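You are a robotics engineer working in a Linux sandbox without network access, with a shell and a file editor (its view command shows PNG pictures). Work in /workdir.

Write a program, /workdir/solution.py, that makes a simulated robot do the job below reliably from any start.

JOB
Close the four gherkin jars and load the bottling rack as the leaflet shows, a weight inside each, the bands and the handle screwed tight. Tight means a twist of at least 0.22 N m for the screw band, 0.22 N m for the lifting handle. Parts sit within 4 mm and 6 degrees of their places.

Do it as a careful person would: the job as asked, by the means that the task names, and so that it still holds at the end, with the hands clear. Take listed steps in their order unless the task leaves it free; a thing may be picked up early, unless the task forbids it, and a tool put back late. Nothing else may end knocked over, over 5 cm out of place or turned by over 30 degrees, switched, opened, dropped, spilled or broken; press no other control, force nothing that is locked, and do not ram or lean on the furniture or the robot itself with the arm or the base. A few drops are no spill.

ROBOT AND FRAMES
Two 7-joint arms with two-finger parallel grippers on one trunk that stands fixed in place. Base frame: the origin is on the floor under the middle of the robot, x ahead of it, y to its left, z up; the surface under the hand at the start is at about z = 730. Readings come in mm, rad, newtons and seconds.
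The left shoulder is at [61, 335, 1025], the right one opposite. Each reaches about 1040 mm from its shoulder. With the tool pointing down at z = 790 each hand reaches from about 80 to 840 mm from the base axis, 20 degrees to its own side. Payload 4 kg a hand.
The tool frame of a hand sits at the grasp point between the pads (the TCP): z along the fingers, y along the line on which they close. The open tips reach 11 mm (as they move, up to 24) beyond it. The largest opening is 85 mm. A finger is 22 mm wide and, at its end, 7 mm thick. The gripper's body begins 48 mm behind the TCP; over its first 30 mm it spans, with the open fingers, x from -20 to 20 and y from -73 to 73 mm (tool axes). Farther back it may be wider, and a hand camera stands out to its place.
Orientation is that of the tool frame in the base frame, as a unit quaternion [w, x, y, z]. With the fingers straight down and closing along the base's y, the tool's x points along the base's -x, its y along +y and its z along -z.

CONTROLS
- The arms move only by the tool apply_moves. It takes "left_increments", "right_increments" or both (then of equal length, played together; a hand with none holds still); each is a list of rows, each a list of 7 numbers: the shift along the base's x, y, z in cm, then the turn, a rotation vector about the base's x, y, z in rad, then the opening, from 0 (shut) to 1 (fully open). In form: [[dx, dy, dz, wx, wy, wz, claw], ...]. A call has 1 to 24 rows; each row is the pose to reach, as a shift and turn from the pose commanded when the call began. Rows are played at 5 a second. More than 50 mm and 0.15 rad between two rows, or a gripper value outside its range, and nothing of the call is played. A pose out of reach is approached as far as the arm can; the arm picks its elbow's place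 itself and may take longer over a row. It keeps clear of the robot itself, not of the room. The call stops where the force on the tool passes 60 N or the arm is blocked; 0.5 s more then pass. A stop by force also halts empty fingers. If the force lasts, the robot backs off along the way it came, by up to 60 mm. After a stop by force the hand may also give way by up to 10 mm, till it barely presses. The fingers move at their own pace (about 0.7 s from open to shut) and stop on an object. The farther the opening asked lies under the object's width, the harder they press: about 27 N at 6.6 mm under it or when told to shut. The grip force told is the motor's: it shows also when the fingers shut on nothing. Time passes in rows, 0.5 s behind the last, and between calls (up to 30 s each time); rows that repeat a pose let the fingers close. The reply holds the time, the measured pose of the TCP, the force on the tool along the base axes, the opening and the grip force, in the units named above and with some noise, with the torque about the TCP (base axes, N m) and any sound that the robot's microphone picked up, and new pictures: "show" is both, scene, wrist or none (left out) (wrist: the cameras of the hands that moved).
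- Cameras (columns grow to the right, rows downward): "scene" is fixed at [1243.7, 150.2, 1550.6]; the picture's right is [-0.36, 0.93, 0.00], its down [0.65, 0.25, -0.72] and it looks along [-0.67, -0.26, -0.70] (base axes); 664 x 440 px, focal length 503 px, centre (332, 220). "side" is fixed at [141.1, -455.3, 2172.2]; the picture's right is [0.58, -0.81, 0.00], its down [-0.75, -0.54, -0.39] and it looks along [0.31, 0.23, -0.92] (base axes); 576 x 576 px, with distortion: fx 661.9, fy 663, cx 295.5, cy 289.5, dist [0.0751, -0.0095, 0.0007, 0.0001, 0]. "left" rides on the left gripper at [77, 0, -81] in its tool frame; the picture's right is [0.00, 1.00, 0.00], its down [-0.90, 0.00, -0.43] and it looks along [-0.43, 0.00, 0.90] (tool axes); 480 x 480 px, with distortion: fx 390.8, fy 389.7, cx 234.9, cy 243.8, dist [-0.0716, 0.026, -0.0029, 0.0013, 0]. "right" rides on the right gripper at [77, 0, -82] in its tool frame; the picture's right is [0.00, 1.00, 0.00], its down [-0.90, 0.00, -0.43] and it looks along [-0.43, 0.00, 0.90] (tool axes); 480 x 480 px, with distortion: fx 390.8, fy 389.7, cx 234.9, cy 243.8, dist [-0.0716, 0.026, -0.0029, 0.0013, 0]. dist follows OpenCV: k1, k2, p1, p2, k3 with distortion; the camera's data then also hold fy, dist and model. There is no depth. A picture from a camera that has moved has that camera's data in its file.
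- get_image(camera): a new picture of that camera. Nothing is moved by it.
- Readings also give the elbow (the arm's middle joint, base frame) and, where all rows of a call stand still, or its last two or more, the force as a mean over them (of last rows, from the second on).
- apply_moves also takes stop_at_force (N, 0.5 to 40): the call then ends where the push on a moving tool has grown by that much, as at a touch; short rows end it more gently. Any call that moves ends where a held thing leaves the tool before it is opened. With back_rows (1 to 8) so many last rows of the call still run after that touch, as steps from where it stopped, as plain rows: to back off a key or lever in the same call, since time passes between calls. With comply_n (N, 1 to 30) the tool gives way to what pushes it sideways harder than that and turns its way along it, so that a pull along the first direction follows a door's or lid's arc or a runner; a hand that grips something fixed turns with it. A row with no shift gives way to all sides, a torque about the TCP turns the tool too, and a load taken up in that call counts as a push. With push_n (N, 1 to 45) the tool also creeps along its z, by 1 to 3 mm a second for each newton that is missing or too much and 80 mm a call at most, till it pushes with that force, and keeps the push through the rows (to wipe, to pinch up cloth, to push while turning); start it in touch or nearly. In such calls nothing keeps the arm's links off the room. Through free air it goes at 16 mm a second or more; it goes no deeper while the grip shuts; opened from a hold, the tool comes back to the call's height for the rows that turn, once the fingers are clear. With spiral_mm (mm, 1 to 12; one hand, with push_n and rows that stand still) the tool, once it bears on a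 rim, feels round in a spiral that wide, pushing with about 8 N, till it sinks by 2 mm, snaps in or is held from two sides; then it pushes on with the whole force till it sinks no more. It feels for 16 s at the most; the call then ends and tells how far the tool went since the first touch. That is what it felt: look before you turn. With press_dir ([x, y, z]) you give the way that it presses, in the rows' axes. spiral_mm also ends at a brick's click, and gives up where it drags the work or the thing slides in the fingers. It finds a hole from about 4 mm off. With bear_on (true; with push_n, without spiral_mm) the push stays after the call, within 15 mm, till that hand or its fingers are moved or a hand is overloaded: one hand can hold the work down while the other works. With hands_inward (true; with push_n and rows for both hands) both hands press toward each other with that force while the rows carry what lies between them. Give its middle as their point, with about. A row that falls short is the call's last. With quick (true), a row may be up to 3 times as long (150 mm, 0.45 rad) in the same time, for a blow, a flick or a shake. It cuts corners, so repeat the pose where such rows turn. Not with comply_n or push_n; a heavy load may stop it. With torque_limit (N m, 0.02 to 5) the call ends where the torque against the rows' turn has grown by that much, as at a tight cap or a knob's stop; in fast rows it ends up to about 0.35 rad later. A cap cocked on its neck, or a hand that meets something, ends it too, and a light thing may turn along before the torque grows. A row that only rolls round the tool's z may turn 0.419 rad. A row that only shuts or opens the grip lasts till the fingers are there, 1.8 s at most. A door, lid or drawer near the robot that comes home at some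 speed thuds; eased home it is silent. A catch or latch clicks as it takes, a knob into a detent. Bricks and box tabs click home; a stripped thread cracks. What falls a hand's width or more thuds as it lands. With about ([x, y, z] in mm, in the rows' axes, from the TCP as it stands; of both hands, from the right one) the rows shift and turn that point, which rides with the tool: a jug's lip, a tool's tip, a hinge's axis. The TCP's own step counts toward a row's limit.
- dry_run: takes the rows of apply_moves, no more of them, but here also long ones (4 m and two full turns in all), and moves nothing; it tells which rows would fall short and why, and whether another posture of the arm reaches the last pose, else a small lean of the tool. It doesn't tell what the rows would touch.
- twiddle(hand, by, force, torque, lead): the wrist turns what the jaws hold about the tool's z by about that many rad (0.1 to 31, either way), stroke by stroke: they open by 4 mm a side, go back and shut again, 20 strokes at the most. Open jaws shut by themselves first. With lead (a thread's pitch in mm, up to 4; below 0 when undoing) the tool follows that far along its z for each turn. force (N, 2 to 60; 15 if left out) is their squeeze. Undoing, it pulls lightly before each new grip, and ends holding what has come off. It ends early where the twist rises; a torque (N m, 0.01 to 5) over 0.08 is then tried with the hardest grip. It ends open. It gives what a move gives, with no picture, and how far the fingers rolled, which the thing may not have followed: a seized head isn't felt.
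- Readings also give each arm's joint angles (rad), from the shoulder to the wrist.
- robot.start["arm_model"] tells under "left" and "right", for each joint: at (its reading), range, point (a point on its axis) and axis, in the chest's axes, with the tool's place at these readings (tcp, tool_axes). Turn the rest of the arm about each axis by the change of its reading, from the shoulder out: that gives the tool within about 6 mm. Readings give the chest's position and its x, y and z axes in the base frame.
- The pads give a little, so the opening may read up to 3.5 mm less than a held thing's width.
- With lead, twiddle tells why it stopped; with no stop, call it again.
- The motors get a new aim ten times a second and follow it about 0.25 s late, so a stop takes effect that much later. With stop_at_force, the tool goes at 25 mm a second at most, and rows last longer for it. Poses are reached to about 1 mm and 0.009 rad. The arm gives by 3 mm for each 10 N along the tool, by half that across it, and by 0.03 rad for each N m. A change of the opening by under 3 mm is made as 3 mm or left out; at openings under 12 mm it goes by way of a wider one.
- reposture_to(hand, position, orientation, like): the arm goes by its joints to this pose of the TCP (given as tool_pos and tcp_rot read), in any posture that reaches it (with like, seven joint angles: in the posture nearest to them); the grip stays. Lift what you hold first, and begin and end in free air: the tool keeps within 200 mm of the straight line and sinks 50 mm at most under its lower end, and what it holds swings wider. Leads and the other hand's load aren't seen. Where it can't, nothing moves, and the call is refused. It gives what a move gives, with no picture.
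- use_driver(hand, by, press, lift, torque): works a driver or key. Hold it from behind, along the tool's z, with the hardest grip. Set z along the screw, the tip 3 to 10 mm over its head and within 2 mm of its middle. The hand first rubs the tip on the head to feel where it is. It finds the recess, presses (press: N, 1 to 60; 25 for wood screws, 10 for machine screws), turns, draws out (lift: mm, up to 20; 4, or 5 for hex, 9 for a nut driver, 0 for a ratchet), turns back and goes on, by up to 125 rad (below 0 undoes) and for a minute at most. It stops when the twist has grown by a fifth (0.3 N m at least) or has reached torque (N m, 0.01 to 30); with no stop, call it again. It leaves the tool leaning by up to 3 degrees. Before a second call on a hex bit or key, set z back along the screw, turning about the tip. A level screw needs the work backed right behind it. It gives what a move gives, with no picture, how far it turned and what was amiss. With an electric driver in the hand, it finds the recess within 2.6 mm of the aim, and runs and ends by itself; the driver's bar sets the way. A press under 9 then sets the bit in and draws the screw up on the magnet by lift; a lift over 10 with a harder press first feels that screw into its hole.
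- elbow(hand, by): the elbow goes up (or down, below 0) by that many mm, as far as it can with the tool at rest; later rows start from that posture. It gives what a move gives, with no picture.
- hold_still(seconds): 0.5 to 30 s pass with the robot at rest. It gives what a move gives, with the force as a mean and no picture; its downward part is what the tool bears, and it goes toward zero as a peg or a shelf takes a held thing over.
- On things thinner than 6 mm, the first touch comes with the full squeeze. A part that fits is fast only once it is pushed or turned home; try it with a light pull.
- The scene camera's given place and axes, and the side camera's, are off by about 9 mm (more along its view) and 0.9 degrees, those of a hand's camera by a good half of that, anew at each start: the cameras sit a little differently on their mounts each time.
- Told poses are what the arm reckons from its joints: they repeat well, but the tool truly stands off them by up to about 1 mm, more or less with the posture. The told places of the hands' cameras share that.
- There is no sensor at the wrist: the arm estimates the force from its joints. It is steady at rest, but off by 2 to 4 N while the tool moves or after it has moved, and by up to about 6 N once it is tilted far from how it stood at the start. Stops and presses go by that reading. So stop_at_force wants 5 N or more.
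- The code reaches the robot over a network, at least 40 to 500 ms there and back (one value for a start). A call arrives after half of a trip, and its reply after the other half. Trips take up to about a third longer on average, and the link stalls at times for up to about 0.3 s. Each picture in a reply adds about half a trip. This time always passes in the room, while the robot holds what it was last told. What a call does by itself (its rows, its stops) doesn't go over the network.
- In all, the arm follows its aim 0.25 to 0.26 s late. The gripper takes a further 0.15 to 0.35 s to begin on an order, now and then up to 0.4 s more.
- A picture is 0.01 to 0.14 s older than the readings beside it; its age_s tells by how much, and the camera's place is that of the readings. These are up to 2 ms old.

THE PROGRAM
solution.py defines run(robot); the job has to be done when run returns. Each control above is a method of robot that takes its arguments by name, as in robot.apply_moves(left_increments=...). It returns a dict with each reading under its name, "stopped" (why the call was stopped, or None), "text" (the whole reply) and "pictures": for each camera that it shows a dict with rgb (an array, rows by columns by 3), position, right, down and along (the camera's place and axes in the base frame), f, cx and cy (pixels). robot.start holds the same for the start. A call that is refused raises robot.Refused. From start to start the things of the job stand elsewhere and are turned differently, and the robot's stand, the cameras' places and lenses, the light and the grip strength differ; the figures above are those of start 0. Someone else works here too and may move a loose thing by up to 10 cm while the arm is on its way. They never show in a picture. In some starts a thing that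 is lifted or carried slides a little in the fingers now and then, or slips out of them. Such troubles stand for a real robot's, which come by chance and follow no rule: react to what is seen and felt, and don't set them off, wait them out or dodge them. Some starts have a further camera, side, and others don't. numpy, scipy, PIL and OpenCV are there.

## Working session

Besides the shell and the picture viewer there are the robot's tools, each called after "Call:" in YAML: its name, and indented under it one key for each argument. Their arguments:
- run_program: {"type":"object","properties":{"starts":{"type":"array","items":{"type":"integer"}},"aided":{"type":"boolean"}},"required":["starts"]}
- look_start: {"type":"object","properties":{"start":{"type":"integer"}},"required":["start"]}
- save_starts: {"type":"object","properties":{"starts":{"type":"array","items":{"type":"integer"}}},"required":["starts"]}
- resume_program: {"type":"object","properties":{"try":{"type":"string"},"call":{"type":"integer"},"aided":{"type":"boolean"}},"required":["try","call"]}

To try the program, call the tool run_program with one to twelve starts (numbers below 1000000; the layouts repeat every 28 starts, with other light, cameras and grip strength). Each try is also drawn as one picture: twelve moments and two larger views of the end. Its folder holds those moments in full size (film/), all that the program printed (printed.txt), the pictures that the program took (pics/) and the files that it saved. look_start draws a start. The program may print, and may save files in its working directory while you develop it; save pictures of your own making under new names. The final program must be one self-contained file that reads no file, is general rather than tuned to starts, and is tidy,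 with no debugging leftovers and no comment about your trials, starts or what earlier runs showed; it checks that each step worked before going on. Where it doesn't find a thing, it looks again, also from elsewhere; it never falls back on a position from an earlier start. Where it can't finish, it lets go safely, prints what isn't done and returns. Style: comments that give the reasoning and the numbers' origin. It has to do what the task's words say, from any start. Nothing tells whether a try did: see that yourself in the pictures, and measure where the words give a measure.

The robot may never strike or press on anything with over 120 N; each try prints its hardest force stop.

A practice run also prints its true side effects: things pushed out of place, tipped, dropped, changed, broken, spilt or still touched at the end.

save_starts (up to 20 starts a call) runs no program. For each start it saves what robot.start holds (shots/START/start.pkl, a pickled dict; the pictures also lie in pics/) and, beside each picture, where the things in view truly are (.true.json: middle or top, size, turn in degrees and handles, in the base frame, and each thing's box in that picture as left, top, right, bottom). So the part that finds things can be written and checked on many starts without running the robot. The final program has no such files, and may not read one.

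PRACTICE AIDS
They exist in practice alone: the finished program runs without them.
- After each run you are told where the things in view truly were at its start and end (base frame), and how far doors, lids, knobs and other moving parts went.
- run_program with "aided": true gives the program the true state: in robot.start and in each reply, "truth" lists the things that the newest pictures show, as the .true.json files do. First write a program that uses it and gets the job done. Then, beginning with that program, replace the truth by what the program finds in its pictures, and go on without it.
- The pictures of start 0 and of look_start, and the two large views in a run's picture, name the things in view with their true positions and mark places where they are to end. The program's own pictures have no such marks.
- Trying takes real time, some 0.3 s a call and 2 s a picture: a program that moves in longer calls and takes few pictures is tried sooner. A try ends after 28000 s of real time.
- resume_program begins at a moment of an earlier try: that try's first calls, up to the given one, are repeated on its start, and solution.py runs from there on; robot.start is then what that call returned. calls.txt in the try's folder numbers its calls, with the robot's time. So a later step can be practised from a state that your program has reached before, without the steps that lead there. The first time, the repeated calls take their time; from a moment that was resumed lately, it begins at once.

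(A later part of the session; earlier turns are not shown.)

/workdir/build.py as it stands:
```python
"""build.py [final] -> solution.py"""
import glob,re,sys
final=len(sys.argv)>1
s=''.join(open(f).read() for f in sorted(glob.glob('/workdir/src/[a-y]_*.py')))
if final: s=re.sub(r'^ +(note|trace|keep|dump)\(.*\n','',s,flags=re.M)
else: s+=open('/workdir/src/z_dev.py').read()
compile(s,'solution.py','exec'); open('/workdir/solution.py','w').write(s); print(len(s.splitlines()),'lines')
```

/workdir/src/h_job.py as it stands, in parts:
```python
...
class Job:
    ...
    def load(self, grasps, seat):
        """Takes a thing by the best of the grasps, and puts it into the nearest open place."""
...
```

Call:
run_program:
  starts: [2016,2019,2022,2025,2028,2031,2034]

```text
start 2016: the program ran to its end; ended at 976 s after 360 calls; force stops 0; side effects: none; picture: runs/029_start2016/film.png
truly, at the start (base frame, mm): bottling rack middle [519.0, -120.0, 799.0], turned 88.0 degrees; square gherkin jar middle [624.0, 374.0, 775.0], turned 163.0 degrees; pickle weight middle [395.0, 230.0, 740.0], turned -73.0 degrees; glass lid middle [352.0, 307.0, 736.0], turned 178.0 degrees; square gherkin jar middle [724.0, -77.0, 775.0], turned -79.0 degrees; pickle weight middle [362.0, 110.0, 740.0], turned -123.0 degrees; glass lid middle [524.0, 294.0, 736.0], turned -13.0 degrees; square gherkin jar middle [742.0, 59.0, 775.0], turned -74.0 degrees; pickle weight middle [382.0, -16.0, 740.0], turned -157.0 degrees; glass lid middle [438.0, 68.0, 736.0], turned 91.0 degrees; square gherkin jar middle [817.0, 188.0, 775.0], turned 109.0 degrees; pickle weight middle [693.0, 287.0, 740.0], turned -150.0 degrees; glass lid middle [614.0, 252.0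, 736.0], turned -89.0 degrees; hold-down ring middle [432.0, -439.0, 739.0], turned 166.0 degrees; screw band middle [372.0, -103.0, 741.0], turned -4.0 degrees; screw band middle [692.0, -289.0, 741.0], turned 37.0 degrees
truly, at the end (base frame, mm): bottling rack middle [509.0, -81.0, 799.0], turned 87.0 degrees; square gherkin jar middle [558.0, -35.0, 782.0], turned 89.0 degrees; pickle weight middle [464.0, -32.0, 809.0], turned -103.0 degrees; glass lid middle [555.0, -130.0, 827.0], turned -164.0 degrees; square gherkin jar middle [555.0, -131.0, 782.0], turned -2.0 degrees; pickle weight middle [558.0, -36.0, 809.0], turned 169.0 degrees; glass lid middle [465.0, -32.0, 827.0], turned -54.0 degrees; square gherkin jar middle [465.0, -32.0, 782.0], turned -92.0 degrees; pickle weight middle [459.0, -125.0, 809.0], turned -141.0 degrees; glass lid middle [460.0, -125.0, 827.0], turned 138.0 degrees; square gherkin jar middle [460.0, -126.0, 782.0], turned 88.0 degrees; pickle weight middle [555.0, -130.0, 809.0], turned -79.0 degrees; glass lid middle [558.0, -35.0, 827.0], turned 176.0 degrees; hold-down ring middle [510.0, -80.0, 845.0], turned 177.0 degrees; screw band middle [465.0, -32.0, 824.0], turned -7.0 degrees; screw band middle [460.0, -126.0, 824.0], turned -168.0 degrees
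The band is tight after 1.5 turns: 0.76 N m.
The band is tight after 1.5 turns: 0.70 N m.
The band is tight after 1.6 turns: 0.53 N m.
The band is tight after 1.5 turns: 0.75 N m.
The handle is tight after 4.0 turns: 0.63 N m.
The rack is loaded, with the bands and the handle tight.

start 2019: the program ran to its end; ended at 1162 s after 403 calls; force stops 0; side effects: none; picture: runs/029_start2019/film.png
truly, at the start (base frame, mm): bottling rack middle [669.0, -116.0, 799.0], turned -94.0 degrees; square gherkin jar middle [841.0, -85.0, 775.0], turned -5.0 degrees; pickle weight middle [694.0, 62.0, 740.0], turned 0.0 degrees; glass lid middle [511.0, -150.0, 736.0], turned -52.0 degrees; square gherkin jar middle [535.0, 63.0, 775.0], turned 128.0 degrees; pickle weight middle [459.0, 122.0, 740.0], turned -177.0 degrees; glass lid middle [511.0, -61.0, 736.0], turned -66.0 degrees; square gherkin jar middle [933.0, 165.0, 775.0], turned 129.0 degrees; pickle weight middle [760.0, 54.0, 740.0], turned -56.0 degrees; glass lid middle [603.0, 269.0, 736.0], turned -13.0 degrees; square gherkin jar middle [663.0, 160.0, 775.0], turned -34.0 degrees; pickle weight middle [498.0, 246.0, 740.0], turned 144.0 degrees; glass lid middle [731.0, 396.0, 736.0], turned -92.0 degrees; hold-down ring middle [533.0, -494.0, 739.0], turned -8.0 degrees; screw band middle [738.0, -297.0, 741.0], turned -28.0 degrees; screw band middle [705.0, -414.0, 741.0], turned 115.0 degrees
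truly, at the end (base frame, mm): bottling rack middle [552.0, -29.0, 799.0], turned -94.0 degrees; square gherkin jar middle [595.0, -80.0, 782.0], turned 86.0 degrees; glass lid middle [502.0, -72.0, 827.0], turned 7.0 degrees; square gherkin jar middle [508.0, 20.0, 782.0], turned 176.0 degrees; pickle weight middle [602.0, 14.0, 809.0], turned 103.0 degrees; glass lid middle [507.0, 21.0, 827.0], turned -77.0 degrees; square gherkin jar middle [502.0, -73.0, 782.0], turned 177.0 degrees; pickle weight middle [501.0, -73.0, 809.0], turned -25.0 degrees; glass lid middle [601.0, 14.0, 827.0], turned -109.0 degrees; square gherkin jar middle [602.0, 14.0, 782.0], turned -94.0 degrees; pickle weight middle [508.0, 21.0, 809.0], turned 124.0 degrees; glass lid middle [595.0, -80.0, 827.0], turned -18.0 degrees; hold-down ring middle [551.0, -29.0, 845.0], turned -4.0 degrees; screw band middle [508.0, 20.0, 824.0], turned 61.0 degrees; screw band middle [502.0, -73.0, 824.0], turned -28.0 degrees; screw band middle [595.0, -80.0, 824.0], turned 113.0 degrees
The band is tight after 1.5 turns: 0.56 N m.
The band is tight after 1.5 turns: 0.74 N m.
The band is tight after 1.5 turns: 0.87 N m.
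The band is tight after 1.6 turns: 0.68 N m.
The handle is tight after 4.0 turns: 0.57 N m.
The rack is loaded, with the bands and the handle tight.

start 2022: the program ran to its end; ended at 503 s after 152 calls; force stops 0; side effects: none; picture: runs/029_start2022/film.png
truly, at the start (base frame, mm): bottling rack middle [629.0, 1.0, 799.0], turned -166.0 degrees; square gherkin jar middle [557.0, 220.0, 775.0], turned -149.0 degrees; pickle weight middle [804.0, 168.0, 740.0], turned 73.0 degrees; glass lid middle [462.0, 260.0, 736.0], turned -179.0 degrees; square gherkin jar middle [700.0, 230.0, 775.0], turned -3.0 degrees; pickle weight middle [481.0, 345.0, 740.0], turned -8.0 degrees; glass lid middle [635.0, 355.0, 736.0], turned -91.0 degrees; square gherkin jar middle [821.0, 428.0, 775.0], turned 129.0 degrees; pickle weight middle [784.0, 326.0, 740.0], turned 76.0 degrees; glass lid middle [505.0, 420.0, 736.0], turned 151.0 degrees; square gherkin jar middle [720.0, 496.0, 775.0], turned -56.0 degrees; pickle weight middle [580.0, 483.0, 740.0], turned -69.0 degrees; glass lid middle [704.0, 350.0, 736.0], turned -175.0 degrees; hold-down ring middle [667.0, -520.0, 739.0], turned -43.0 degrees; screw band middle [800.0, 66.0, 741.0], turned 102.0 degrees; screw band middle [495.0, -296.0, 741.0], turned -87.0 degrees
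truly, at the end (base frame, mm): bottling rack middle [571.0, -1.0, 799.0], turned -165.0 degrees; square gherkin jar middle [560.0, 179.0, 775.0], turned 23.0 degrees; pickle weight middle [804.0, 168.0, 740.0], turned 73.0 degrees; glass lid middle [462.0, 260.0, 736.0], turned -179.0 degrees; square gherkin jar middle [701.0, 159.0, 775.0], turned -66.0 degrees; pickle weight middle [481.0, 345.0, 740.0], turned -8.0 degrees; glass lid middle [635.0, 355.0, 736.0], turned -91.0 degrees; square gherkin jar middle [821.0, 428.0, 775.0], turned 129.0 degrees; pickle weight middle [784.0, 326.0, 740.0], turned 76.0 degrees; glass lid middle [505.0, 420.0, 736.0], turned 151.0 degrees; square gherkin jar middle [720.0, 496.0, 775.0], turned -56.0 degrees; pickle weight middle [580.0, 483.0, 740.0], turned -69.0 degrees; glass lid middle [704.0, 350.0, 736.0], turned -175.0 degrees; hold-down ring middle [667.0, -520.0, 739.0], turned -43.0 degrees; screw band middle [800.0, 66.0, 741.0], turned 102.0 degrees; screw band middle [495.0, -296.0, 741.0], turned -87.0 degrees
Setback: the fingers didn't get hold of the jar
Setback: the hand didn't arrive
Setback: the hand didn't arrive
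Setback: the hand didn't arrive
Setback: the hand didn't arrive
Not done: 4 x jar, 4 x weight, 4 x lid, 4 x band, 1 x ring, 1 x handle

start 2025: the program ran to its end; ended at 1168 s after 446 calls; force stops 0; side effects: none; picture: runs/029_start2025/film.png
truly, at the start (base frame, mm): bottling rack middle [613.0, -12.0, 799.0], turned -89.0 degrees; square gherkin jar middle [441.0, -82.0, 775.0], turned 86.0 degrees; pickle weight middle [513.0, 139.0, 740.0], turned 45.0 degrees; glass lid middle [573.0, 264.0, 736.0], turned 130.0 degrees; square gherkin jar middle [768.0, -23.0, 775.0], turned 75.0 degrees; pickle weight middle [416.0, 316.0, 740.0], turned -31.0 degrees; glass lid middle [784.0, 105.0, 736.0], turned -39.0 degrees; square gherkin jar middle [461.0, 64.0, 775.0], turned 98.0 degrees; pickle weight middle [421.0, -16.0, 740.0], turned 13.0 degrees; glass lid middle [477.0, 460.0, 736.0], turned -9.0 degrees; square gherkin jar middle [786.0, 304.0, 775.0], turned -95.0 degrees; pickle weight middle [418.0, 215.0, 740.0], turned 155.0 degrees; glass lid middle [545.0, 353.0, 736.0], turned -173.0 degrees; hold-down ring middle [469.0, -433.0, 739.0], turned 89.0 degrees; screw band middle [418.0, -221.0, 741.0], turned 154.0 degrees; screw band middle [630.0, -186.0, 741.0], turned 95.0 degrees
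truly, at the end (base frame, mm): bottling rack middle [573.0, 0.0, 799.0], turned -85.0 degrees; square gherkin jar middle [531.0, -50.0, 782.0], turned 96.0 degrees; pickle weight middle [523.0, 43.0, 809.0], turned -17.0 degrees; glass lid middle [623.0, -42.0, 827.0], turned 157.0 degrees; square gherkin jar middle [624.0, -43.0, 782.0], turned 95.0 degrees; pickle weight middle [623.0, -43.0, 809.0], turned 45.0 degrees; glass lid middle [530.0, -50.0, 827.0], turned -6.0 degrees; square gherkin jar middle [523.0, 43.0, 782.0], turned 95.0 degrees; pickle weight middle [530.0, -50.0, 809.0], turned 18.0 degrees; glass lid middle [523.0, 42.0, 827.0], turned -56.0 degrees; square gherkin jar middle [617.0, 52.0, 782.0], turned -174.0 degrees; pickle weight middle [616.0, 50.0, 809.0], turned 21.0 degrees; glass lid middle [616.0, 51.0, 827.0], turned 84.0 degrees; hold-down ring middle [574.0, 1.0, 845.0], turned 95.0 degrees; screw band middle [531.0, -50.0, 824.0], turned 48.0 degrees; screw band middle [617.0, 52.0, 824.0], turned -125.0 degrees
Setback: the weight has slipped
The band is tight after 1.6 turns: 0.60 N m.
The band is tight after 1.7 turns: 0.69 N m.
The band is tight after 1.6 turns: 0.48 N m.
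The band is tight after 1.5 turns: 0.71 N m.
Setback: the handle doesn't go in
The handle is tight after 4.0 turns: 0.56 N m.
The rack is loaded, with the bands and the handle tight.

start 2028: the program ran to its end; ended at 1032 s after 378 calls; force stops 0; side effects: none; picture: runs/029_start2028/film.png
truly, at the start (base frame, mm): bottling rack middle [660.0, -100.0, 799.0], turned -90.0 degrees; square gherkin jar middle [620.0, 83.0, 775.0], turned -121.0 degrees; pickle weight middle [834.0, -35.0, 740.0], turned -78.0 degrees; glass lid middle [802.0, -150.0, 736.0], turned -60.0 degrees; square gherkin jar middle [859.0, 95.0, 775.0], turned 146.0 degrees; pickle weight middle [544.0, 288.0, 740.0], turned -166.0 degrees; glass lid middle [707.0, 101.0, 736.0], turned 172.0 degrees; square gherkin jar middle [727.0, 384.0, 775.0], turned -105.0 degrees; pickle weight middle [509.0, 218.0, 740.0], turned 6.0 degrees; glass lid middle [833.0, 210.0, 736.0], turned 98.0 degrees; square gherkin jar middle [532.0, 107.0, 775.0], turned 82.0 degrees; pickle weight middle [591.0, 197.0, 740.0], turned -7.0 degrees; glass lid middle [743.0, 176.0, 736.0], turned -99.0 degrees; hold-down ring middle [494.0, -530.0, 739.0], turned 111.0 degrees; screw band middle [503.0, -91.0, 741.0], turned -106.0 degrees; screw band middle [669.0, -399.0, 741.0], turned -105.0 degrees
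truly, at the end (base frame, mm): bottling rack middle [532.0, -51.0, 799.0], turned -90.0 degrees; square gherkin jar middle [580.0, -4.0, 782.0], turned -180.0 degrees; pickle weight middle [485.0, -97.0, 809.0], turned -59.0 degrees; glass lid middle [579.0, -99.0, 827.0], turned 28.0 degrees; square gherkin jar middle [485.0, -97.0, 782.0], turned -179.0 degrees; pickle weight middle [580.0, -4.0, 809.0], turned 90.0 degrees; glass lid middle [580.0, -4.0, 827.0], turned 93.0 degrees; square gherkin jar middle [579.0, -99.0, 782.0], turned -90.0 degrees; pickle weight middle [486.0, -2.0, 809.0], turned -21.0 degrees; glass lid middle [486.0, -97.0, 827.0], turned 125.0 degrees; square gherkin jar middle [486.0, -3.0, 782.0], turned 90.0 degrees; pickle weight middle [578.0, -98.0, 809.0], turned 76.0 degrees; glass lid middle [485.0, -2.0, 827.0], turned -124.0 degrees; hold-down ring middle [532.0, -51.0, 845.0], turned -179.0 degrees; screw band middle [579.0, -99.0, 824.0], turned 70.0 degrees; screw band middle [580.0, -4.0, 824.0], turned 68.0 degrees
The band is tight after 1.6 turns: 0.57 N m.
The band is tight after 1.6 turns: 0.74 N m.
The band is tight after 1.5 turns: 0.58 N m.
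The band is tight after 1.8 turns: 0.67 N m.
The handle is tight after 4.0 turns: 0.67 N m.
The rack is loaded, with the bands and the handle tight.

start 2031: the program ran to its end; ended at 1011 s after 381 calls; force stops 0; side effects: none; picture: runs/029_start2031/film.png
truly, at the start (base frame, mm): bottling rack middle [614.0, -41.0, 799.0], turned -89.0 degrees; square gherkin jar middle [755.0, 25.0, 775.0], turned 84.0 degrees; pickle weight middle [837.0, -13.0, 740.0], turned -61.0 degrees; glass lid middle [512.0, 368.0, 736.0], turned 60.0 degrees; square gherkin jar middle [869.0, 279.0, 775.0], turned 64.0 degrees; pickle weight middle [667.0, 268.0, 740.0], turned -151.0 degrees; glass lid middle [438.0, -37.0, 736.0], turned -87.0 degrees; square gherkin jar middle [610.0, 428.0, 775.0], turned 23.0 degrees; pickle weight middle [430.0, 328.0, 740.0], turned 116.0 degrees; glass lid middle [501.0, 491.0, 736.0], turned -120.0 degrees; square gherkin jar middle [577.0, 213.0, 775.0], turned -83.0 degrees; pickle weight middle [413.0, 118.0, 740.0], turned 61.0 degrees; glass lid middle [435.0, 235.0, 736.0], turned 78.0 degrees; hold-down ring middle [503.0, -484.0, 739.0], turned 132.0 degrees; screw band middle [440.0, -143.0, 741.0], turned 88.0 degrees; screw band middle [657.0, -248.0, 741.0], turned 75.0 degrees
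truly, at the end (base frame, mm): bottling rack middle [571.0, -1.0, 799.0], turned -89.0 degrees; square gherkin jar middle [619.0, -47.0, 782.0], turned 91.0 degrees; pickle weight middle [620.0, -48.0, 809.0], turned 28.0 degrees; glass lid middle [618.0, 48.0, 827.0], turned -43.0 degrees; square gherkin jar middle [525.0, -49.0, 782.0], turned 91.0 degrees; pickle weight middle [618.0, 48.0, 809.0], turned 116.0 degrees; glass lid middle [619.0, -48.0, 827.0], turned -34.0 degrees; square gherkin jar middle [618.0, 47.0, 782.0], turned -88.0 degrees; pickle weight middle [523.0, 47.0, 809.0], turned 86.0 degrees; glass lid middle [525.0, -49.0, 827.0], turned -115.0 degrees; square gherkin jar middle [523.0, 46.0, 782.0], turned -88.0 degrees; pickle weight middle [525.0, -49.0, 809.0], turned 112.0 degrees; glass lid middle [523.0, 45.0, 827.0], turned 58.0 degrees; hold-down ring middle [571.0, 0.0, 845.0], turned -179.0 degrees; screw band middle [525.0, -49.0, 824.0], turned -42.0 degrees; screw band middle [523.0, 46.0, 824.0], turned 175.0 degrees
The band is tight after 1.5 turns: 0.57 N m.
The band is tight after 1.5 turns: 0.69 N m.
The band is tight after 1.5 turns: 0.54 N m.
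The band is tight after 1.6 turns: 0.54 N m.
The handle is tight after 4.0 turns: 0.68 N m.
The rack is loaded, with the bands and the handle tight.

start 2034: the program ran to its end; ended at 1030 s after 378 calls; force stops 0; side effects: none; picture: runs/029_start2034/film.png
truly, at the start (base frame, mm): bottling rack middle [609.0, 28.0, 799.0], turned -87.0 degrees; square gherkin jar middle [624.0, 559.0, 775.0], turned 27.0 degrees; pickle weight middle [807.0, 43.0, 740.0], turned 79.0 degrees; glass lid middle [450.0, 297.0, 736.0], turned 129.0 degrees; square gherkin jar middle [594.0, 295.0, 775.0], turned -154.0 degrees; pickle weight middle [582.0, 424.0, 740.0], turned 1.0 degrees; glass lid middle [444.0, 90.0, 736.0], turned 163.0 degrees; square gherkin jar middle [738.0, 392.0, 775.0], turned 2.0 degrees; pickle weight middle [685.0, 211.0, 740.0], turned 9.0 degrees; glass lid middle [512.0, 380.0, 736.0], turned -107.0 degrees; square gherkin jar middle [785.0, 294.0, 775.0], turned 50.0 degrees; pickle weight middle [503.0, 522.0, 740.0], turned 20.0 degrees; glass lid middle [512.0, 181.0, 736.0], turned 177.0 degrees; hold-down ring middle [474.0, -314.0, 739.0], turned -101.0 degrees; screw band middle [585.0, -178.0, 741.0], turned 2.0 degrees; screw band middle [449.0, -89.0, 741.0], turned 15.0 degrees
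truly, at the end (base frame, mm): bottling rack middle [531.0, 49.0, 799.0], turned -88.0 degrees; square gherkin jar middle [578.0, 97.0, 782.0], turned -88.0 degrees; pickle weight middle [486.0, -1.0, 809.0], turned 102.0 degrees; glass lid middle [579.0, 98.0, 827.0], turned 26.0 degrees; square gherkin jar middle [483.0, 95.0, 782.0], turned -178.0 degrees; pickle weight middle [577.0, 97.0, 809.0], turned -118.0 degrees; glass lid middle [483.0, 95.0, 827.0], turned 159.0 degrees; square gherkin jar middle [580.0, 4.0, 782.0], turned 2.0 degrees; pickle weight middle [580.0, 3.0, 809.0], turned 102.0 degrees; glass lid middle [486.0, 0.0, 827.0], turned -93.0 degrees; square gherkin jar middle [486.0, 0.0, 782.0], turned 92.0 degrees; pickle weight middle [483.0, 96.0, 809.0], turned -35.0 degrees; glass lid middle [580.0, 3.0, 827.0], turned 174.0 degrees; hold-down ring middle [532.0, 49.0, 845.0], turned -88.0 degrees; screw band middle [578.0, 97.0, 824.0], turned 148.0 degrees; screw band middle [486.0, 0.0, 824.0], turned -77.0 degrees
Setback: the handle is no longer where it was
The band is tight after 1.6 turns: 0.82 N m.
The band is tight after 1.5 turns: 0.87 N m.
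The band is tight after 1.5 turns: 0.69 N m.
The band is tight after 1.6 turns: 0.73 N m.
The handle is tight after 4.1 turns: 0.57 N m.
The rack is loaded, with the bands and the handle tight.
```

```bash
cd /workdir; ls runs/029_start2022; cat runs/029_start2022/printed.txt; sed -n 25,160p runs/029_start2022/calls.txt | cut -c1-160 | paste - - - | column -t | cut -c1-200; ls runs/029_start2022/pics/*.png | xargs -n1 basename | tr '\n' ' '
```

```text
calls.txt
film
film.png
pics
printed.txt
solution.py
Setback: the fingers didn't get hold of the jar
Setback: the hand didn't arrive
Setback: the hand didn't arrive
Setback: the hand didn't arrive
Setback: the hand didn't arrive
Not done: 4 x jar, 4 x weight, 4 x lid, 4 x band, 1 x ring, 1 x handle
000_left.png 000_right.png 000_scene.png 000_side.png 008_left.png 009_left.png 011_left.png 012_left.png 014_left.png 015_left.png 016_left.png 018_left.png 019_left.png 022_right.png 024_right.png 025_right.png 027_right.png 028_right.png 030_right.png 031_right.png 032_right.png 034_right.png 037_right.png 047_right.png 052_left.png 061_left.png 062_left.png 064_left.png 065_left.png 066_left.png 068_left.png 070_right.png 071_right.png 073_right.png 074_right.png 075_right.png 077_right.png 081_left.png 085_left.png 089_left.png 095_left.png 097_left.png 098_left.png 099_left.png 100_left.png 102_left.png 105_right.png 106_right.png 107_right.png 109_right.png 110_right.png 111_right.png 115_left.png 118_left.png 123_left.png 129_left.png 130_left.png 131_left.png 132_left.png 133_left.png 135_left.png 138_right.png 139_right.png 140_right.png 141_right.png 143_right.png 144_right.png 147_left.png 151_left.png 155_left.png 161_left.png 162_left.png 163_left.png 164_left.png 166_left.png 167_left.png 170_right.png 171_right.png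 172_right.png 173_right.png 175_right.png 176_right.png 179_left.png 183_left.png 187_left.png bash: column: command not found
```

View /workdir/runs/029_start2022/film.png

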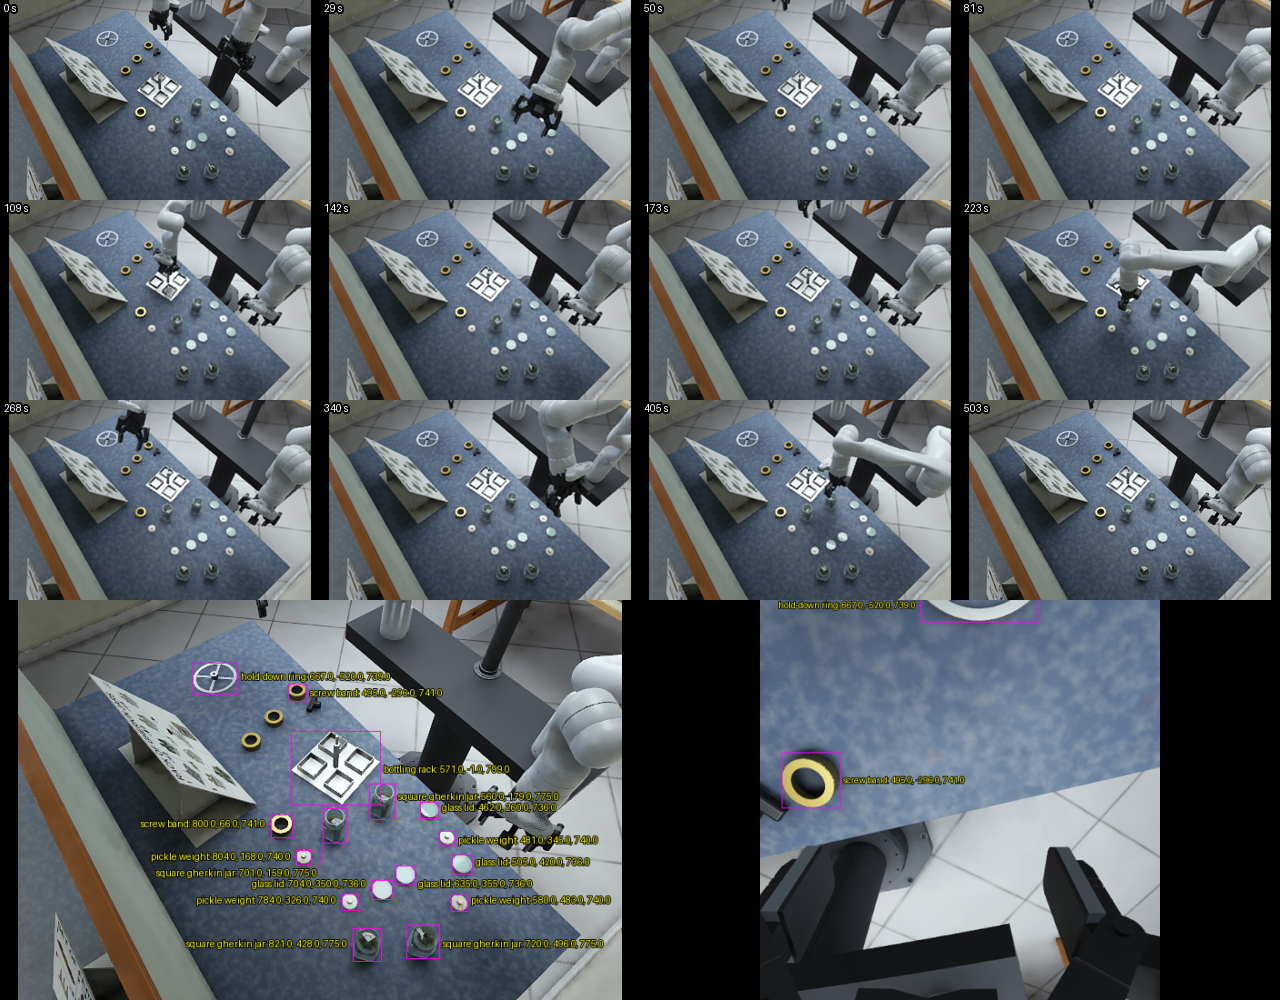

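```bash
cd /workdir; python3 build.py
```

```text
1788 lines
```

Call:
run_program:
  starts: [2022]

```text
start 2022: the program ran to its end; ended at 479 s after 144 calls; force stops 0; side effects: none; picture: runs/030_start2022/film.png
truly, at the start (base frame, mm): bottling rack middle [629.0, 1.0, 799.0], turned -166.0 degrees; square gherkin jar middle [557.0, 220.0, 775.0], turned -149.0 degrees; pickle weight middle [804.0, 168.0, 740.0], turned 73.0 degrees; glass lid middle [462.0, 260.0, 736.0], turned -179.0 degrees; square gherkin jar middle [700.0, 230.0, 775.0], turned -3.0 degrees; pickle weight middle [481.0, 345.0, 740.0], turned -8.0 degrees; glass lid middle [635.0, 355.0, 736.0], turned -91.0 degrees; square gherkin jar middle [821.0, 428.0, 775.0], turned 129.0 degrees; pickle weight middle [784.0, 326.0, 740.0], turned 76.0 degrees; glass lid middle [505.0, 420.0, 736.0], turned 151.0 degrees; square gherkin jar middle [720.0, 496.0, 775.0], turned -56.0 degrees; pickle weight middle [580.0, 483.0, 740.0], turned -69.0 degrees; glass lid middle [704.0, 350.0, 736.0], turned -175.0 degrees; hold-down ring middle [667.0, -520.0, 739.0], turned -43.0 degrees; screw band middle [800.0, 66.0, 741.0], turned 102.0 degrees; screw band middle [495.0, -296.0, 741.0], turned -87.0 degrees
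truly, at the end (base frame, mm): bottling rack middle [571.0, 0.0, 799.0], turned -165.0 degrees; square gherkin jar middle [561.0, 179.0, 775.0], turned -165.0 degrees; pickle weight middle [804.0, 168.0, 740.0], turned 73.0 degrees; glass lid middle [462.0, 260.0, 736.0], turned -179.0 degrees; square gherkin jar middle [701.0, 159.0, 775.0], turned -68.0 degrees; pickle weight middle [481.0, 345.0, 740.0], turned -8.0 degrees; glass lid middle [635.0, 355.0, 736.0], turned -91.0 degrees; square gherkin jar middle [821.0, 428.0, 775.0], turned 129.0 degrees; pickle weight middle [784.0, 326.0, 740.0], turned 76.0 degrees; glass lid middle [505.0, 420.0, 736.0], turned 151.0 degrees; square gherkin jar middle [647.0, 530.0, 775.0], turned -60.0 degrees; pickle weight middle [580.0, 483.0, 740.0], turned -69.0 degrees; glass lid middle [704.0, 350.0, 736.0], turned -175.0 degrees; hold-down ring middle [667.0, -520.0, 739.0], turned -43.0 degrees; screw band middle [800.0, 66.0, 741.0], turned 102.0 degrees; screw band middle [495.0, -296.0, 741.0], turned -87.0 degrees
Setback: the fingers didn't get hold of the jar
Setback: the jar is no longer where it was
Setback: the hand didn't arrive
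Setback: the hand didn't arrive
Setback: the hand didn't arrive
Not done: 4 x jar, 4 x weight, 4 x lid, 4 x band, 1 x ring, 1 x handle
```

```bash
cd /workdir; grep -v " find " runs/030_start2022/notes.txt | cut -c1-200; n=$(grep -m1 "didn't arrive" runs/030_start2022/notes.txt | cut -d' ' -f1); sed -n "$((n-7)),$((n+3))p" runs/030_start2022/trace.txt | cut -c1-420
```

```text
4 14 elbow left 2.532 [-0.1  0.3 -0.2]
14 47 mount left [-1.73  2.12 -2.2   1.11  1.37  0.29] 0.14
24 81 mount right [  5.12   4.07 -11.98  -1.79   2.39  -0.86] 0.16
24 81 scene [('rack', 630, 2), ('band', 716, -214), ('band', 495, -297), ('band', 613, -249), ('band', 799, 66), ('lid', 704, 351), ('lid', 461, 261), ('lid', 505, 420), ('lid', 634, 356), ('weight', 
25 96 look rack right 0.73 [628.6   0.8] [-0.9 -1.1] 0.0 lean 0 merit 7.2
25 96 rival 0
32 115 rack 0.72 [1.31 0.58] 0.52
33 120 elbow left 2.634 [ 0.   0.2 -0.3]
34 126 look jar left 0.46 [557.  221.2] [0.1 0.5] -15.1 lean 0 merit 8.6
34 126 rival 0.48
36 134 HITCH the fingers didn't get hold of the jar 
39 142 elbow left 2.536 [-0.2  0.5 -0.5]
53 188 scene [('rack', 571, 0), ('band', 495, -296), ('band', 716, -214), ('band', 614, -249), ('band', 800, 66), ('lid', 704, 351), ('lid', 462, 261), ('lid', 505, 420), ('lid', 634, 356), ('weight',
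53 188 elbow left 2.852 [0.2 0.6 0.1]
54 202 look jar left 0.18 [712.5 503.8] [-7.3  7.1] 12.5 lean 0 merit 8.7
54 202 rival 0.24
54 202 HITCH the jar is no longer where it was 
57 209 elbow left 2.559 [ 0.1 -1.   0.1]
64 233 elbow right 0.415 [ 0.6 -0.3  0.7]
71 256 scene [('rack', 570, 0), ('band', 614, -249), ('band', 495, -296), ('band', 716, -213), ('band', 799, 66), ('lid', 461, 261), ('lid', 704, 351), ('lid', 505, 420), ('lid', 634, 356), ('weight',
71 256 elbow left 2.595 [-0.1 -0.8  0. ]
72 269 look jar left 0.56 [557.6 221.3] [-0.   0.1] 1.2 lean 0 merit 10.8
72 269 rival 0.56
75 280 HITCH the hand didn't arrive 
79 289 down jar 0.57 [-0.3  0. ] -0.9
82 296 elbow left 2.899 [0.4 0.4 0.6]
89 322 elbow right 0.295 [ 0.1 -0.5  0.1]
96 345 scene [('rack', 571, 0), ('band', 495, -296), ('band', 614, -249), ('band', 716, -214), ('band', 799, 66), ('lid', 704, 351), ('lid', 461, 261), ('lid', 635, 356), ('lid', 505, 421), ('weight',
96 345 elbow left 2.964 [ 0.3 -0.3  0.5]
97 360 look jar left 0.58 [559.5 179.5] [ 0.5 -0.3] 4.9 lean 0 merit 14.9
97 360 rival 0.58
100 371 HITCH the hand didn't arrive 
104 380 down jar 0.58 [1.2 0.4] -1.1
107 388 elbow left 2.704 [-0.6  0.2  0.4]
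121 436 scene [('rack', 571, 0), ('band', 495, -297), ('band', 716, -214), ('band', 614, -249), ('band', 799, 66), ('lid', 461, 261), ('lid', 704, 351), ('lid', 505, 421), ('lid', 634, 356), ('weight'
121 436 elbow left 2.866 [0.  0.  0.2]
122 452 look jar left 0.6 [699.1 230.6] [0.1 0.6] -1.8 lean 0 merit 18.7
122 452 rival 0.6
125 462 HITCH the hand didn't arrive 
129 472 down jar 0.57 [0.3 0.5] 2.3
68 248.2 right 9 aim [720.0, -365.0, 1070.0, -3.19, 0.6] err [-0.4, 0.1, 0.3] rot 0.3 w 85.3 F [-0.4, 1.4, 1.0] T -0.28 q [0.183, 0.454, 0.386, 1.393, -0.316, 0.738, 0.246] elbow [244.9, -302.0, 1402.1]   []
69 251.2 right 10 aim [610.0, -395.0, 1090.0, -4.25, 0.6] err [0.2, 0.1, 0.4] rot 0.1 w 85.3 F [-0.9, 1.4, 1.0] T 0.16 q [0.796, 0.562, 1.052, 1.374, 0.021, 1.117, -1.016] elbow [225.9, -173.0, 1378.0]   []
70 253.2 right 5 aim [480.0, -365.0, 1070.0, -4.61, 0.44] err [0.2, -0.5, -0.1] rot 0.2 w 85.3 F [-1.0, 1.1, 0.9] T -0.04 q [1.045, 0.449, 1.227, 1.581, 0.01, 1.292, -1.351] elbow [163.0, -172.2, 1400.9]   []
71 256.1 right 10 aim [510.0, -450.0, 970.0, -3.39, 0.0] err [0.3, -0.3, -0.5] rot 0.5 w 85.3 F [0.4, 1.0, 1.1] T 0.01 q [0.082, 0.466, 0.529, 1.56, -0.253, 1.185, 0.25] elbow [251.9, -319.9, 1398.7]   []
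72 269.3 left 14 aim [557.56, 221.19, 885.72, 2.12, 0.0] err [0.0, 0.2, 0.1] rot 0.3 w 70.6 F [-0.7, 0.9, -0.1] T -0.13 q [2.826, -0.77, 2.285, 1.548, 0.628, 1.114, 0.328] elbow [340.0, 405.1, 1330.1]   []
73 274.6 left 8 aim [557.55, 221.29, 790.72, 2.15, 0.0] err [-0.1, -0.6, -0.2] rot 0.3 w 70.6 F [0.7, 0.6, 1.6] T -0.05 q [2.875, -0.904, 2.386, 1.635, 0.752, 0.913, 0.216] elbow [381.1, 401.0, 1288.1] {'stop_at_force': 8.0}  []
74 276.9 left 2 aim [557.55, 221.29, 790.72, 2.15, 0.0] err [-0.2, -0.5, 0.2] rot 0.3 w 51.8 F [1.0, 0.3, 1.4] T -0.08 q [2.875, -0.904, 2.384, 1.635, 0.752, 0.915, 0.216] elbow [381.0, 401.1, 1288.9]   []
75 279.8 left 11 aim [603.75, 57.22, 837.4, 1.83, -0.0] err [0.0, 11.2, 7.2] rot 1.6 w 51.8 F [0.9, 0.4, -2.1] T 0.02 q [3.061, -1.311, 1.646, 1.192, 1.302, 1.6, 0.182] elbow [465.0, 350.0, 1138.9]   ['left hand out of reach, approached as far as the arm can: row 8 (row 8: joint 1 at its end (1 is at the shoulder); short']
76 282.1 left 7 aim [559.98, 179.65, 824.9, 1.85, -0.0] err [-0.1, -0.5, 0.4] rot 0.3 w 51.8 F [0.4, -0.8, -0.3] T 0.04 q [2.759, -1.288, 1.639, 1.564, 1.283, 1.506, 0.131] elbow [438.0, 468.9, 1148.0]   []
77 284.4 left 6 aim [559.98, 179.65, 788.9, 1.85, -0.0] err [-0.3, -0.4, 2.1] rot 0.3 w 51.8 F [-0.3, 2.0, 3.8] T -0.02 q [2.761, -1.335, 1.681, 1.59, 1.335, 1.457, 0.11] elbow [442.8, 470.0, 1129.1] {'stop_at_force': 7.0}  []
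78 286.4 left 2 aim [559.98, 179.65, 788.9, 1.85, -0.0] err [-0.4, -0.3, 2.2] rot 0.3 w 70.9 F [1.0, 2.1, 1.5] T 0.02 q [2.759, -1.335, 1.681, 1.588, 1.332, 1.459, 0.112] elbow [442.8, 470.0, 1129.1]   []
```

```bash
cd /workdir; sed -n 1,14p runs/030_start2022/trace.txt | sed -E 's/ F \[[^]]*\] T [^ ]*//' | cut -c1-330; sed -n 1,8p runs/030_start2022/calls.txt; python3 - <<'E'
import pickle,glob
s=pickle.load(open(sorted(glob.glob('shots/*/start.pkl'))[0],'rb'))
for j in s['arm_model']['left']['joints'] if isinstance(s['arm_model']['left'],dict) and 'joints' in s['arm_model']['left'] else [s['arm_model']['left']]: print(j)
E
echo; for r in runs/02[4-8]_* ; do echo "$r $(head -1 $r/trace.txt | grep -o 'q \[[^]]*\]')  $(grep -m1 ' right ' $r/trace.txt | grep -o 'q \[[^]]*\]')"; done
```

```text
1 5.5 right 24 aim [511.61, -423.74, 971.51, -3.12, -0.0] err [-0.6, -0.7, 0.2] rot 0.3 w 85.3 q [-0.105, 0.422, 0.155, 1.569, -0.072, 1.155, 0.291] elbow [232.0, -354.0, 1407.9]   []
2 6.7 right 2 aim [510.0, -450.0, 970.0, -3.39, 0.0] err [-0.1, 0.1, 0.0] rot 0.2 w 85.3 q [-0.115, 0.436, 0.222, 1.557, -0.103, 1.159, 0.106] elbow [237.0, -356.0, 1405.0]   []
3 12.3 left 24 aim [507.32, 434.82, 978.76, 3.12, -0.0] err [0.1, 0.4, -0.2] rot 0.2 w 85.3 q [2.346, -0.51, 2.342, 1.578, 0.384, 1.216, -0.056] elbow [212.0, 462.9, 1394.2]   []
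4 13.5 left 2 aim [510.0, 450.0, 970.0, 3.39, 0.0] err [-0.2, 0.2, -0.4] rot 0.2 w 85.3 q [2.356, -0.52, 2.403, 1.569, 0.368, 1.197, -0.274] elbow [216.9, 464.0, 1392.0]   []
5 16.9 left 6 aim [530.0, 300.0, 1050.0, 3.07, 0.0] err [0.0, -0.1, 0.1] rot 0.1 w 85.3 q [2.707, -0.457, 2.421, 1.372, 0.3, 1.421, -0.202] elbow [232.0, 391.9, 1404.1]   []
6 21.2 left 17 aim [470.0, 110.0, 1060.0, 1.04, 0.3] err [0.1, 0.5, -0.4] rot 0.4 w 85.3 q [2.728, -0.702, 1.822, 1.361, 0.386, 1.489, 1.278] elbow [310.1, 425.0, 1350.1]   []
7 26.0 left 18 aim [730.0, 110.0, 1070.0, 3.12, 0.6] err [0.0, 0.3, -0.7] rot 0.1 w 85.3 q [3.06, -0.719, 2.199, 1.183, 1.012, 1.073, -0.876] elbow [333.9, 336.9, 1345.1]   []
8 28.7 left 9 aim [720.0, 400.0, 1070.0, 3.54, 0.6] err [-0.1, 0.4, 0.2] rot 0.2 w 85.3 q [2.588, -0.597, 2.248, 1.356, 0.929, 0.979, -0.906] elbow [266.0, 439.1, 1375.1]   []
9 31.7 left 10 aim [610.0, 430.0, 1090.0, 4.61, 0.6] err [0.4, -0.5, -0.3] rot 0.4 w 85.3 q [2.883, -0.635, 2.431, 1.141, 0.979, 1.662, -1.85] elbow [303.0, 377.0, 1365.9]   []
10 33.7 left 5 aim [480.0, 400.0, 1070.0, 5.0, 0.44] err [-0.1, 0.2, -0.5] rot 0.4 w 85.3 q [2.742, -0.445, 2.398, 1.433, 0.66, 1.653, -2.227] elbow [230.1, 384.0, 1406.0]   []
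11 36.0 left 7 aim [510.0, 310.0, 905.0, 4.59, 0.0] err [0.1, 0.0, -0.2] rot 0.1 w 85.3 q [2.557, -0.637, 2.232, 1.737, 0.567, 1.054, -1.965] elbow [273.9, 452.9, 1365.9]   []
12 39.8 left 14 aim [520.0, 290.0, 905.0, 3.04, 0.2] err [-0.2, 0.0, -0.3] rot 0.2 w 85.3 q [2.377, -0.754, 1.845, 1.913, 0.974, 0.998, -0.833] elbow [274.1, 516.0, 1336.0]   []
13 43.5 left 14 aim [520.0, 260.0, 905.0, 1.48, 0.2] err [-0.2, -0.4, -0.5] rot 0.2 w 85.3 q [2.393, -1.141, 1.527, 1.696, 1.005, 1.403, 0.719] elbow [346.0, 579.9, 1206.0]   []
14 47.3 left 14 aim [510.0, 450.0, 970.0, 3.39, 0.0] err [-0.1, 0.3, 0.0] rot 0.4 w 85.3 q [2.129, -0.75, 1.854, 1.576, 0.728, 1.372, -0.607] elbow [221.0, 562.8, 1336.1]   []
1 5.5 s apply_moves
2 6.7 s apply_moves
3 12.3 s apply_moves
4 13.5 s apply_moves
5 14.9 s elbow
6 16.9 s apply_moves
7 21.2 s apply_moves
8 26.0 s apply_moves
{'at': [0.18658, 0.39968, -0.52534, 1.40447, 0.20036, 1.39033, 2.4281], 'range': [[-3.05433, 3.05433], [-2.19911, 2.19911], [-3.05433, 3.05433], [0.03491, 2.53073], [-3.05433, 3.05433], [-2.04204, 2.04204], [-3.05433, 3.05433]], 'point': [[60.0, 330.0, -128.4], [61.0, 335.3, 0.0], [142.6, 326.4, 193.8], [219.1, 306.3, 388.8], [370.3, 167.3, 352.7], [449.0, 99.0, 333.7], [448.9, 98.9, 166.2]], 'axis': [[0.0, 0.0, -1.0], [0.1854, 0.9827, 0.0], [0.3823, -0.0722, 0.9212], [0.6144, 0.7645, -0.1951], [0.744, -0.6437, -0.1794], [0.6544, 0.7561, 0.0007], [0.0005, 0.0005, -1.0]], 'slides': [False, False, False, False, False, False, False], 'tcp': [449.0, 99.0, 24.2], 'tool_axes': [[-1.0, -0.0001, -0.0005], [-0.0001, 1.0, 0.0005], [0.0005, 0.0005, -1.0]]}

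runs/024_start102 q [-0.262, 0.408, -0.058, 1.569, 0.023, 1.169, 0.223]  q [-0.262, 0.408, -0.058, 1.569, 0.023, 1.169, 0.223]
runs/024_start103 q [-0.091, 0.405, 0.18, 1.574, -0.082, 1.171, 0.304]  q [-0.091, 0.405, 0.18, 1.574, -0.082, 1.171, 0.304]
runs/024_start104 q [-0.429, 0.445, -0.3, 1.548, 0.138, 1.173, 0.124]  q [-0.429, 0.445, -0.3, 1.548, 0.138, 1.173, 0.124]
runs/024_start106 q [-0.126, 0.407, 0.12, 1.576, -0.051, 1.164, 0.276]  q [-0.126, 0.407, 0.12, 1.576, -0.051, 1.164, 0.276]
runs/024_start108 q [-0.089, 0.426, 0.171, 1.562, -0.075, 1.162, 0.295]  q [-0.089, 0.426, 0.171, 1.562, -0.075, 1.162, 0.295]
runs/024_start35 q [-0.086, 0.424, 0.173, 1.555, -0.075, 1.171, 0.291]  q [-0.086, 0.424, 0.173, 1.555, -0.075, 1.171, 0.291]
runs/025_start1008 q [-0.637, 0.487, -0.6, 1.546, 0.286, 1.199, 0.007]  q [-0.637, 0.487, -0.6, 1.546, 0.286, 1.199, 0.007]
runs/025_start1013 q [-0.503, 0.452, -0.403, 1.557, 0.19, 1.168, 0.079]  q [-0.503, 0.452, -0.403, 1.557, 0.19, 1.168, 0.079]
runs/025_start1016 q [-0.073, 0.426, 0.19, 1.562, -0.086, 1.166, 0.302]  q [-0.073, 0.426, 0.19, 1.562, -0.086, 1.166, 0.302]
runs/025_start1018 q [-0.197, 0.408, 0.03, 1.573, -0.014, 1.164, 0.248]  q [-0.197, 0.408, 0.03, 1.573, -0.014, 1.164, 0.248]
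runs/025_start1019 q [-0.295, 0.421, -0.106, 1.559, 0.049, 1.159, 0.201]  q [-0.295, 0.421, -0.106, 1.559, 0.049, 1.159, 0.201]
runs/025_start1023 q [-0.113, 0.424, 0.147, 1.564, -0.065, 1.159, 0.291]  q [-0.113, 0.424, 0.147, 1.564, -0.065, 1.159, 0.291]
runs/025_start1024 q [-0.204, 0.405, 0.021, 1.567, -0.014, 1.173, 0.246]  q [-0.204, 0.405, 0.021, 1.567, -0.014, 1.173, 0.246]
runs/026_start1009 q [-0.169, 0.405, 0.072, 1.569, -0.037, 1.171, 0.271]  q [-0.169, 0.405, 0.072, 1.569, -0.037, 1.171, 0.271]
runs/026_start1010 q [0.171, 0.435, 0.548, 1.595, -0.244, 1.18, 0.449]  q [0.171, 0.435, 0.548, 1.595, -0.244, 1.18, 0.449]
runs/026_start1011 q [-0.438, 0.443, -0.311, 1.546, 0.141, 1.175, 0.122]  q [-0.438, 0.443, -0.311, 1.546, 0.141, 1.175, 0.122]
runs/026_start1012 q [-0.236, 0.426, -0.026, 1.566, 0.012, 1.148, 0.229]  q [-0.236, 0.426, -0.026, 1.566, 0.012, 1.148, 0.229]
runs/026_start1029 q [-0.532, 0.461, -0.447, 1.546, 0.204, 1.183, 0.065]  q [-0.532, 0.461, -0.447, 1.546, 0.204, 1.183, 0.065]
runs/026_start1034 q [-0.223, 0.422, -0.007, 1.555, 0.0, 1.166, 0.236]  q [-0.223, 0.422, -0.007, 1.555, 0.0, 1.166, 0.236]
runs/026_start1035 q [-0.134, 0.407, 0.115, 1.569, -0.052, 1.173, 0.281]  q [-0.134, 0.407, 0.115, 1.569, -0.052, 1.173, 0.281]
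runs/027_start1014 q [-0.096, 0.428, 0.161, 1.564, -0.07, 1.161, 0.288]  q [-0.096, 0.428, 0.161, 1.564, -0.07, 1.161, 0.288]
runs/027_start1017 q [-0.251, 0.401, -0.038, 1.578, 0.012, 1.159, 0.23]  q [-0.251, 0.401, -0.038, 1.578, 0.012, 1.159, 0.23]
runs/027_start1020 q [-0.417, 0.443, -0.288, 1.545, 0.131, 1.176, 0.129]  q [-0.417, 0.443, -0.288, 1.545, 0.131, 1.176, 0.129]
runs/027_start1021 q [-0.257, 0.426, -0.047, 1.56, 0.017, 1.157, 0.223]  q [-0.257, 0.426, -0.047, 1.56, 0.017, 1.157, 0.223]
runs/027_start1022 q [-0.349, 0.428, -0.18, 1.546, 0.077, 1.173, 0.176]  q [-0.349, 0.428, -0.18, 1.546, 0.077, 1.173, 0.176]
runs/027_start1025 q [-0.098, 0.419, 0.157, 1.567, -0.07, 1.157, 0.288]  q [-0.098, 0.419, 0.157, 1.567, -0.07, 1.157, 0.288]
runs/027_start1029 q [-0.548, 0.464, -0.473, 1.545, 0.218, 1.185, 0.059]  q [-0.548, 0.464, -0.473, 1.545, 0.218, 1.185, 0.059]
runs/028_start1015 q [-0.031, 0.412, 0.255, 1.585, -0.11, 1.162, 0.33]  q [-0.031, 0.412, 0.255, 1.585, -0.11, 1.162, 0.33]
runs/028_start1026 q [0.009, 0.412, 0.312, 1.58, -0.131, 1.173, 0.351]  q [0.009, 0.412, 0.312, 1.58, -0.131, 1.173, 0.351]
runs/028_start1027 q [-0.223, 0.405, -0.003, 1.574, -0.003, 1.161, 0.239]  q [-0.223, 0.405, -0.003, 1.574, -0.003, 1.161, 0.239]
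runs/028_start1031 q [-0.176, 0.421, 0.061, 1.564, -0.03, 1.155, 0.264]  q [-0.176, 0.421, 0.061, 1.564, -0.03, 1.155, 0.264]
runs/028_start1033 q [-0.569, 0.471, -0.506, 1.543, 0.236, 1.19, 0.037]  q [-0.569, 0.471, -0.506, 1.543, 0.236, 1.19, 0.037]
```

Call:
save_starts:
  starts: [2022]

```text
shots/2022: start.pkl, pics/000_scene.true.json, pics/000_right.true.json, pics/000_left.true.json, pics/000_side.true.json
```

Call:
save_starts:
  starts: [3000,3001,3002,3003,3004,3005,3006,3007,3008,3009,3010,3011,3012,3013,3014,3015,3016,3017,3018,3019]

```text
shots/3000: start.pkl, pics/000_scene.true.json, pics/000_right.true.json, pics/000_left.true.json, pics/000_side.true.json
shots/3001: start.pkl, pics/000_scene.true.json, pics/000_right.true.json, pics/000_left.true.json, pics/000_side.true.json
shots/3002: start.pkl, pics/000_scene.true.json, pics/000_right.true.json, pics/000_left.true.json, pics/000_side.true.json
shots/3003: start.pkl, pics/000_scene.true.json, pics/000_right.true.json, pics/000_left.true.json, pics/000_side.true.json
shots/3004: start.pkl, pics/000_scene.true.json, pics/000_right.true.json, pics/000_left.true.json, pics/000_side.true.json
shots/3005: start.pkl, pics/000_scene.true.json, pics/000_right.true.json, pics/000_left.true.json, pics/000_side.true.json
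shots/3006: start.pkl, pics/000_scene.true.json, pics/000_right.true.json, pics/000_left.true.json, pics/000_side.true.json
shots/3007: start.pkl, pics/000_scene.true.json, pics/000_right.true.json, pics/000_left.true.json, pics/000_side.true.json
shots/3008: start.pkl, pics/000_scene.true.json, pics/000_right.true.json, pics/000_left.true.json, pics/000_side.true.json
shots/3009: start.pkl, pics/000_scene.true.json, pics/000_right.true.json, pics/000_left.true.json, pics/000_side.true.json
shots/3010: start.pkl, pics/000_scene.true.json, pics/000_right.true.json, pics/000_left.true.json, pics/000_side.true.json
shots/3011: start.pkl, pics/000_scene.true.json, pics/000_right.true.json, pics/000_left.true.json, pics/000_side.true.json
shots/3012: start.pkl, pics/000_scene.true.json, pics/000_right.true.json, pics/000_left.true.json, pics/000_side.true.json
shots/3013: start.pkl, pics/000_scene.true.json, pics/000_right.true.json, pics/000_left.true.json, pics/000_side.true.json
shots/3014: start.pkl, pics/000_scene.true.json, pics/000_right.true.json, pics/000_left.true.json, pics/000_side.true.json
shots/3015: start.pkl, pics/000_scene.true.json, pics/000_right.true.json, pics/000_left.true.json, pics/000_side.true.json
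shots/3016: start.pkl, pics/000_scene.true.json, pics/000_right.true.json, pics/000_left.true.json, pics/000_side.true.json
shots/3017: start.pkl, pics/000_scene.true.json, pics/000_right.true.json, pics/000_left.true.json, pics/000_side.true.json
shots/3018: start.pkl, pics/000_scene.true.json, pics/000_right.true.json, pics/000_left.true.json, pics/000_side.true.json
shots/3019: start.pkl, pics/000_scene.true.json, pics/000_right.true.json, pics/000_left.true.json, pics/000_side.true.json
```

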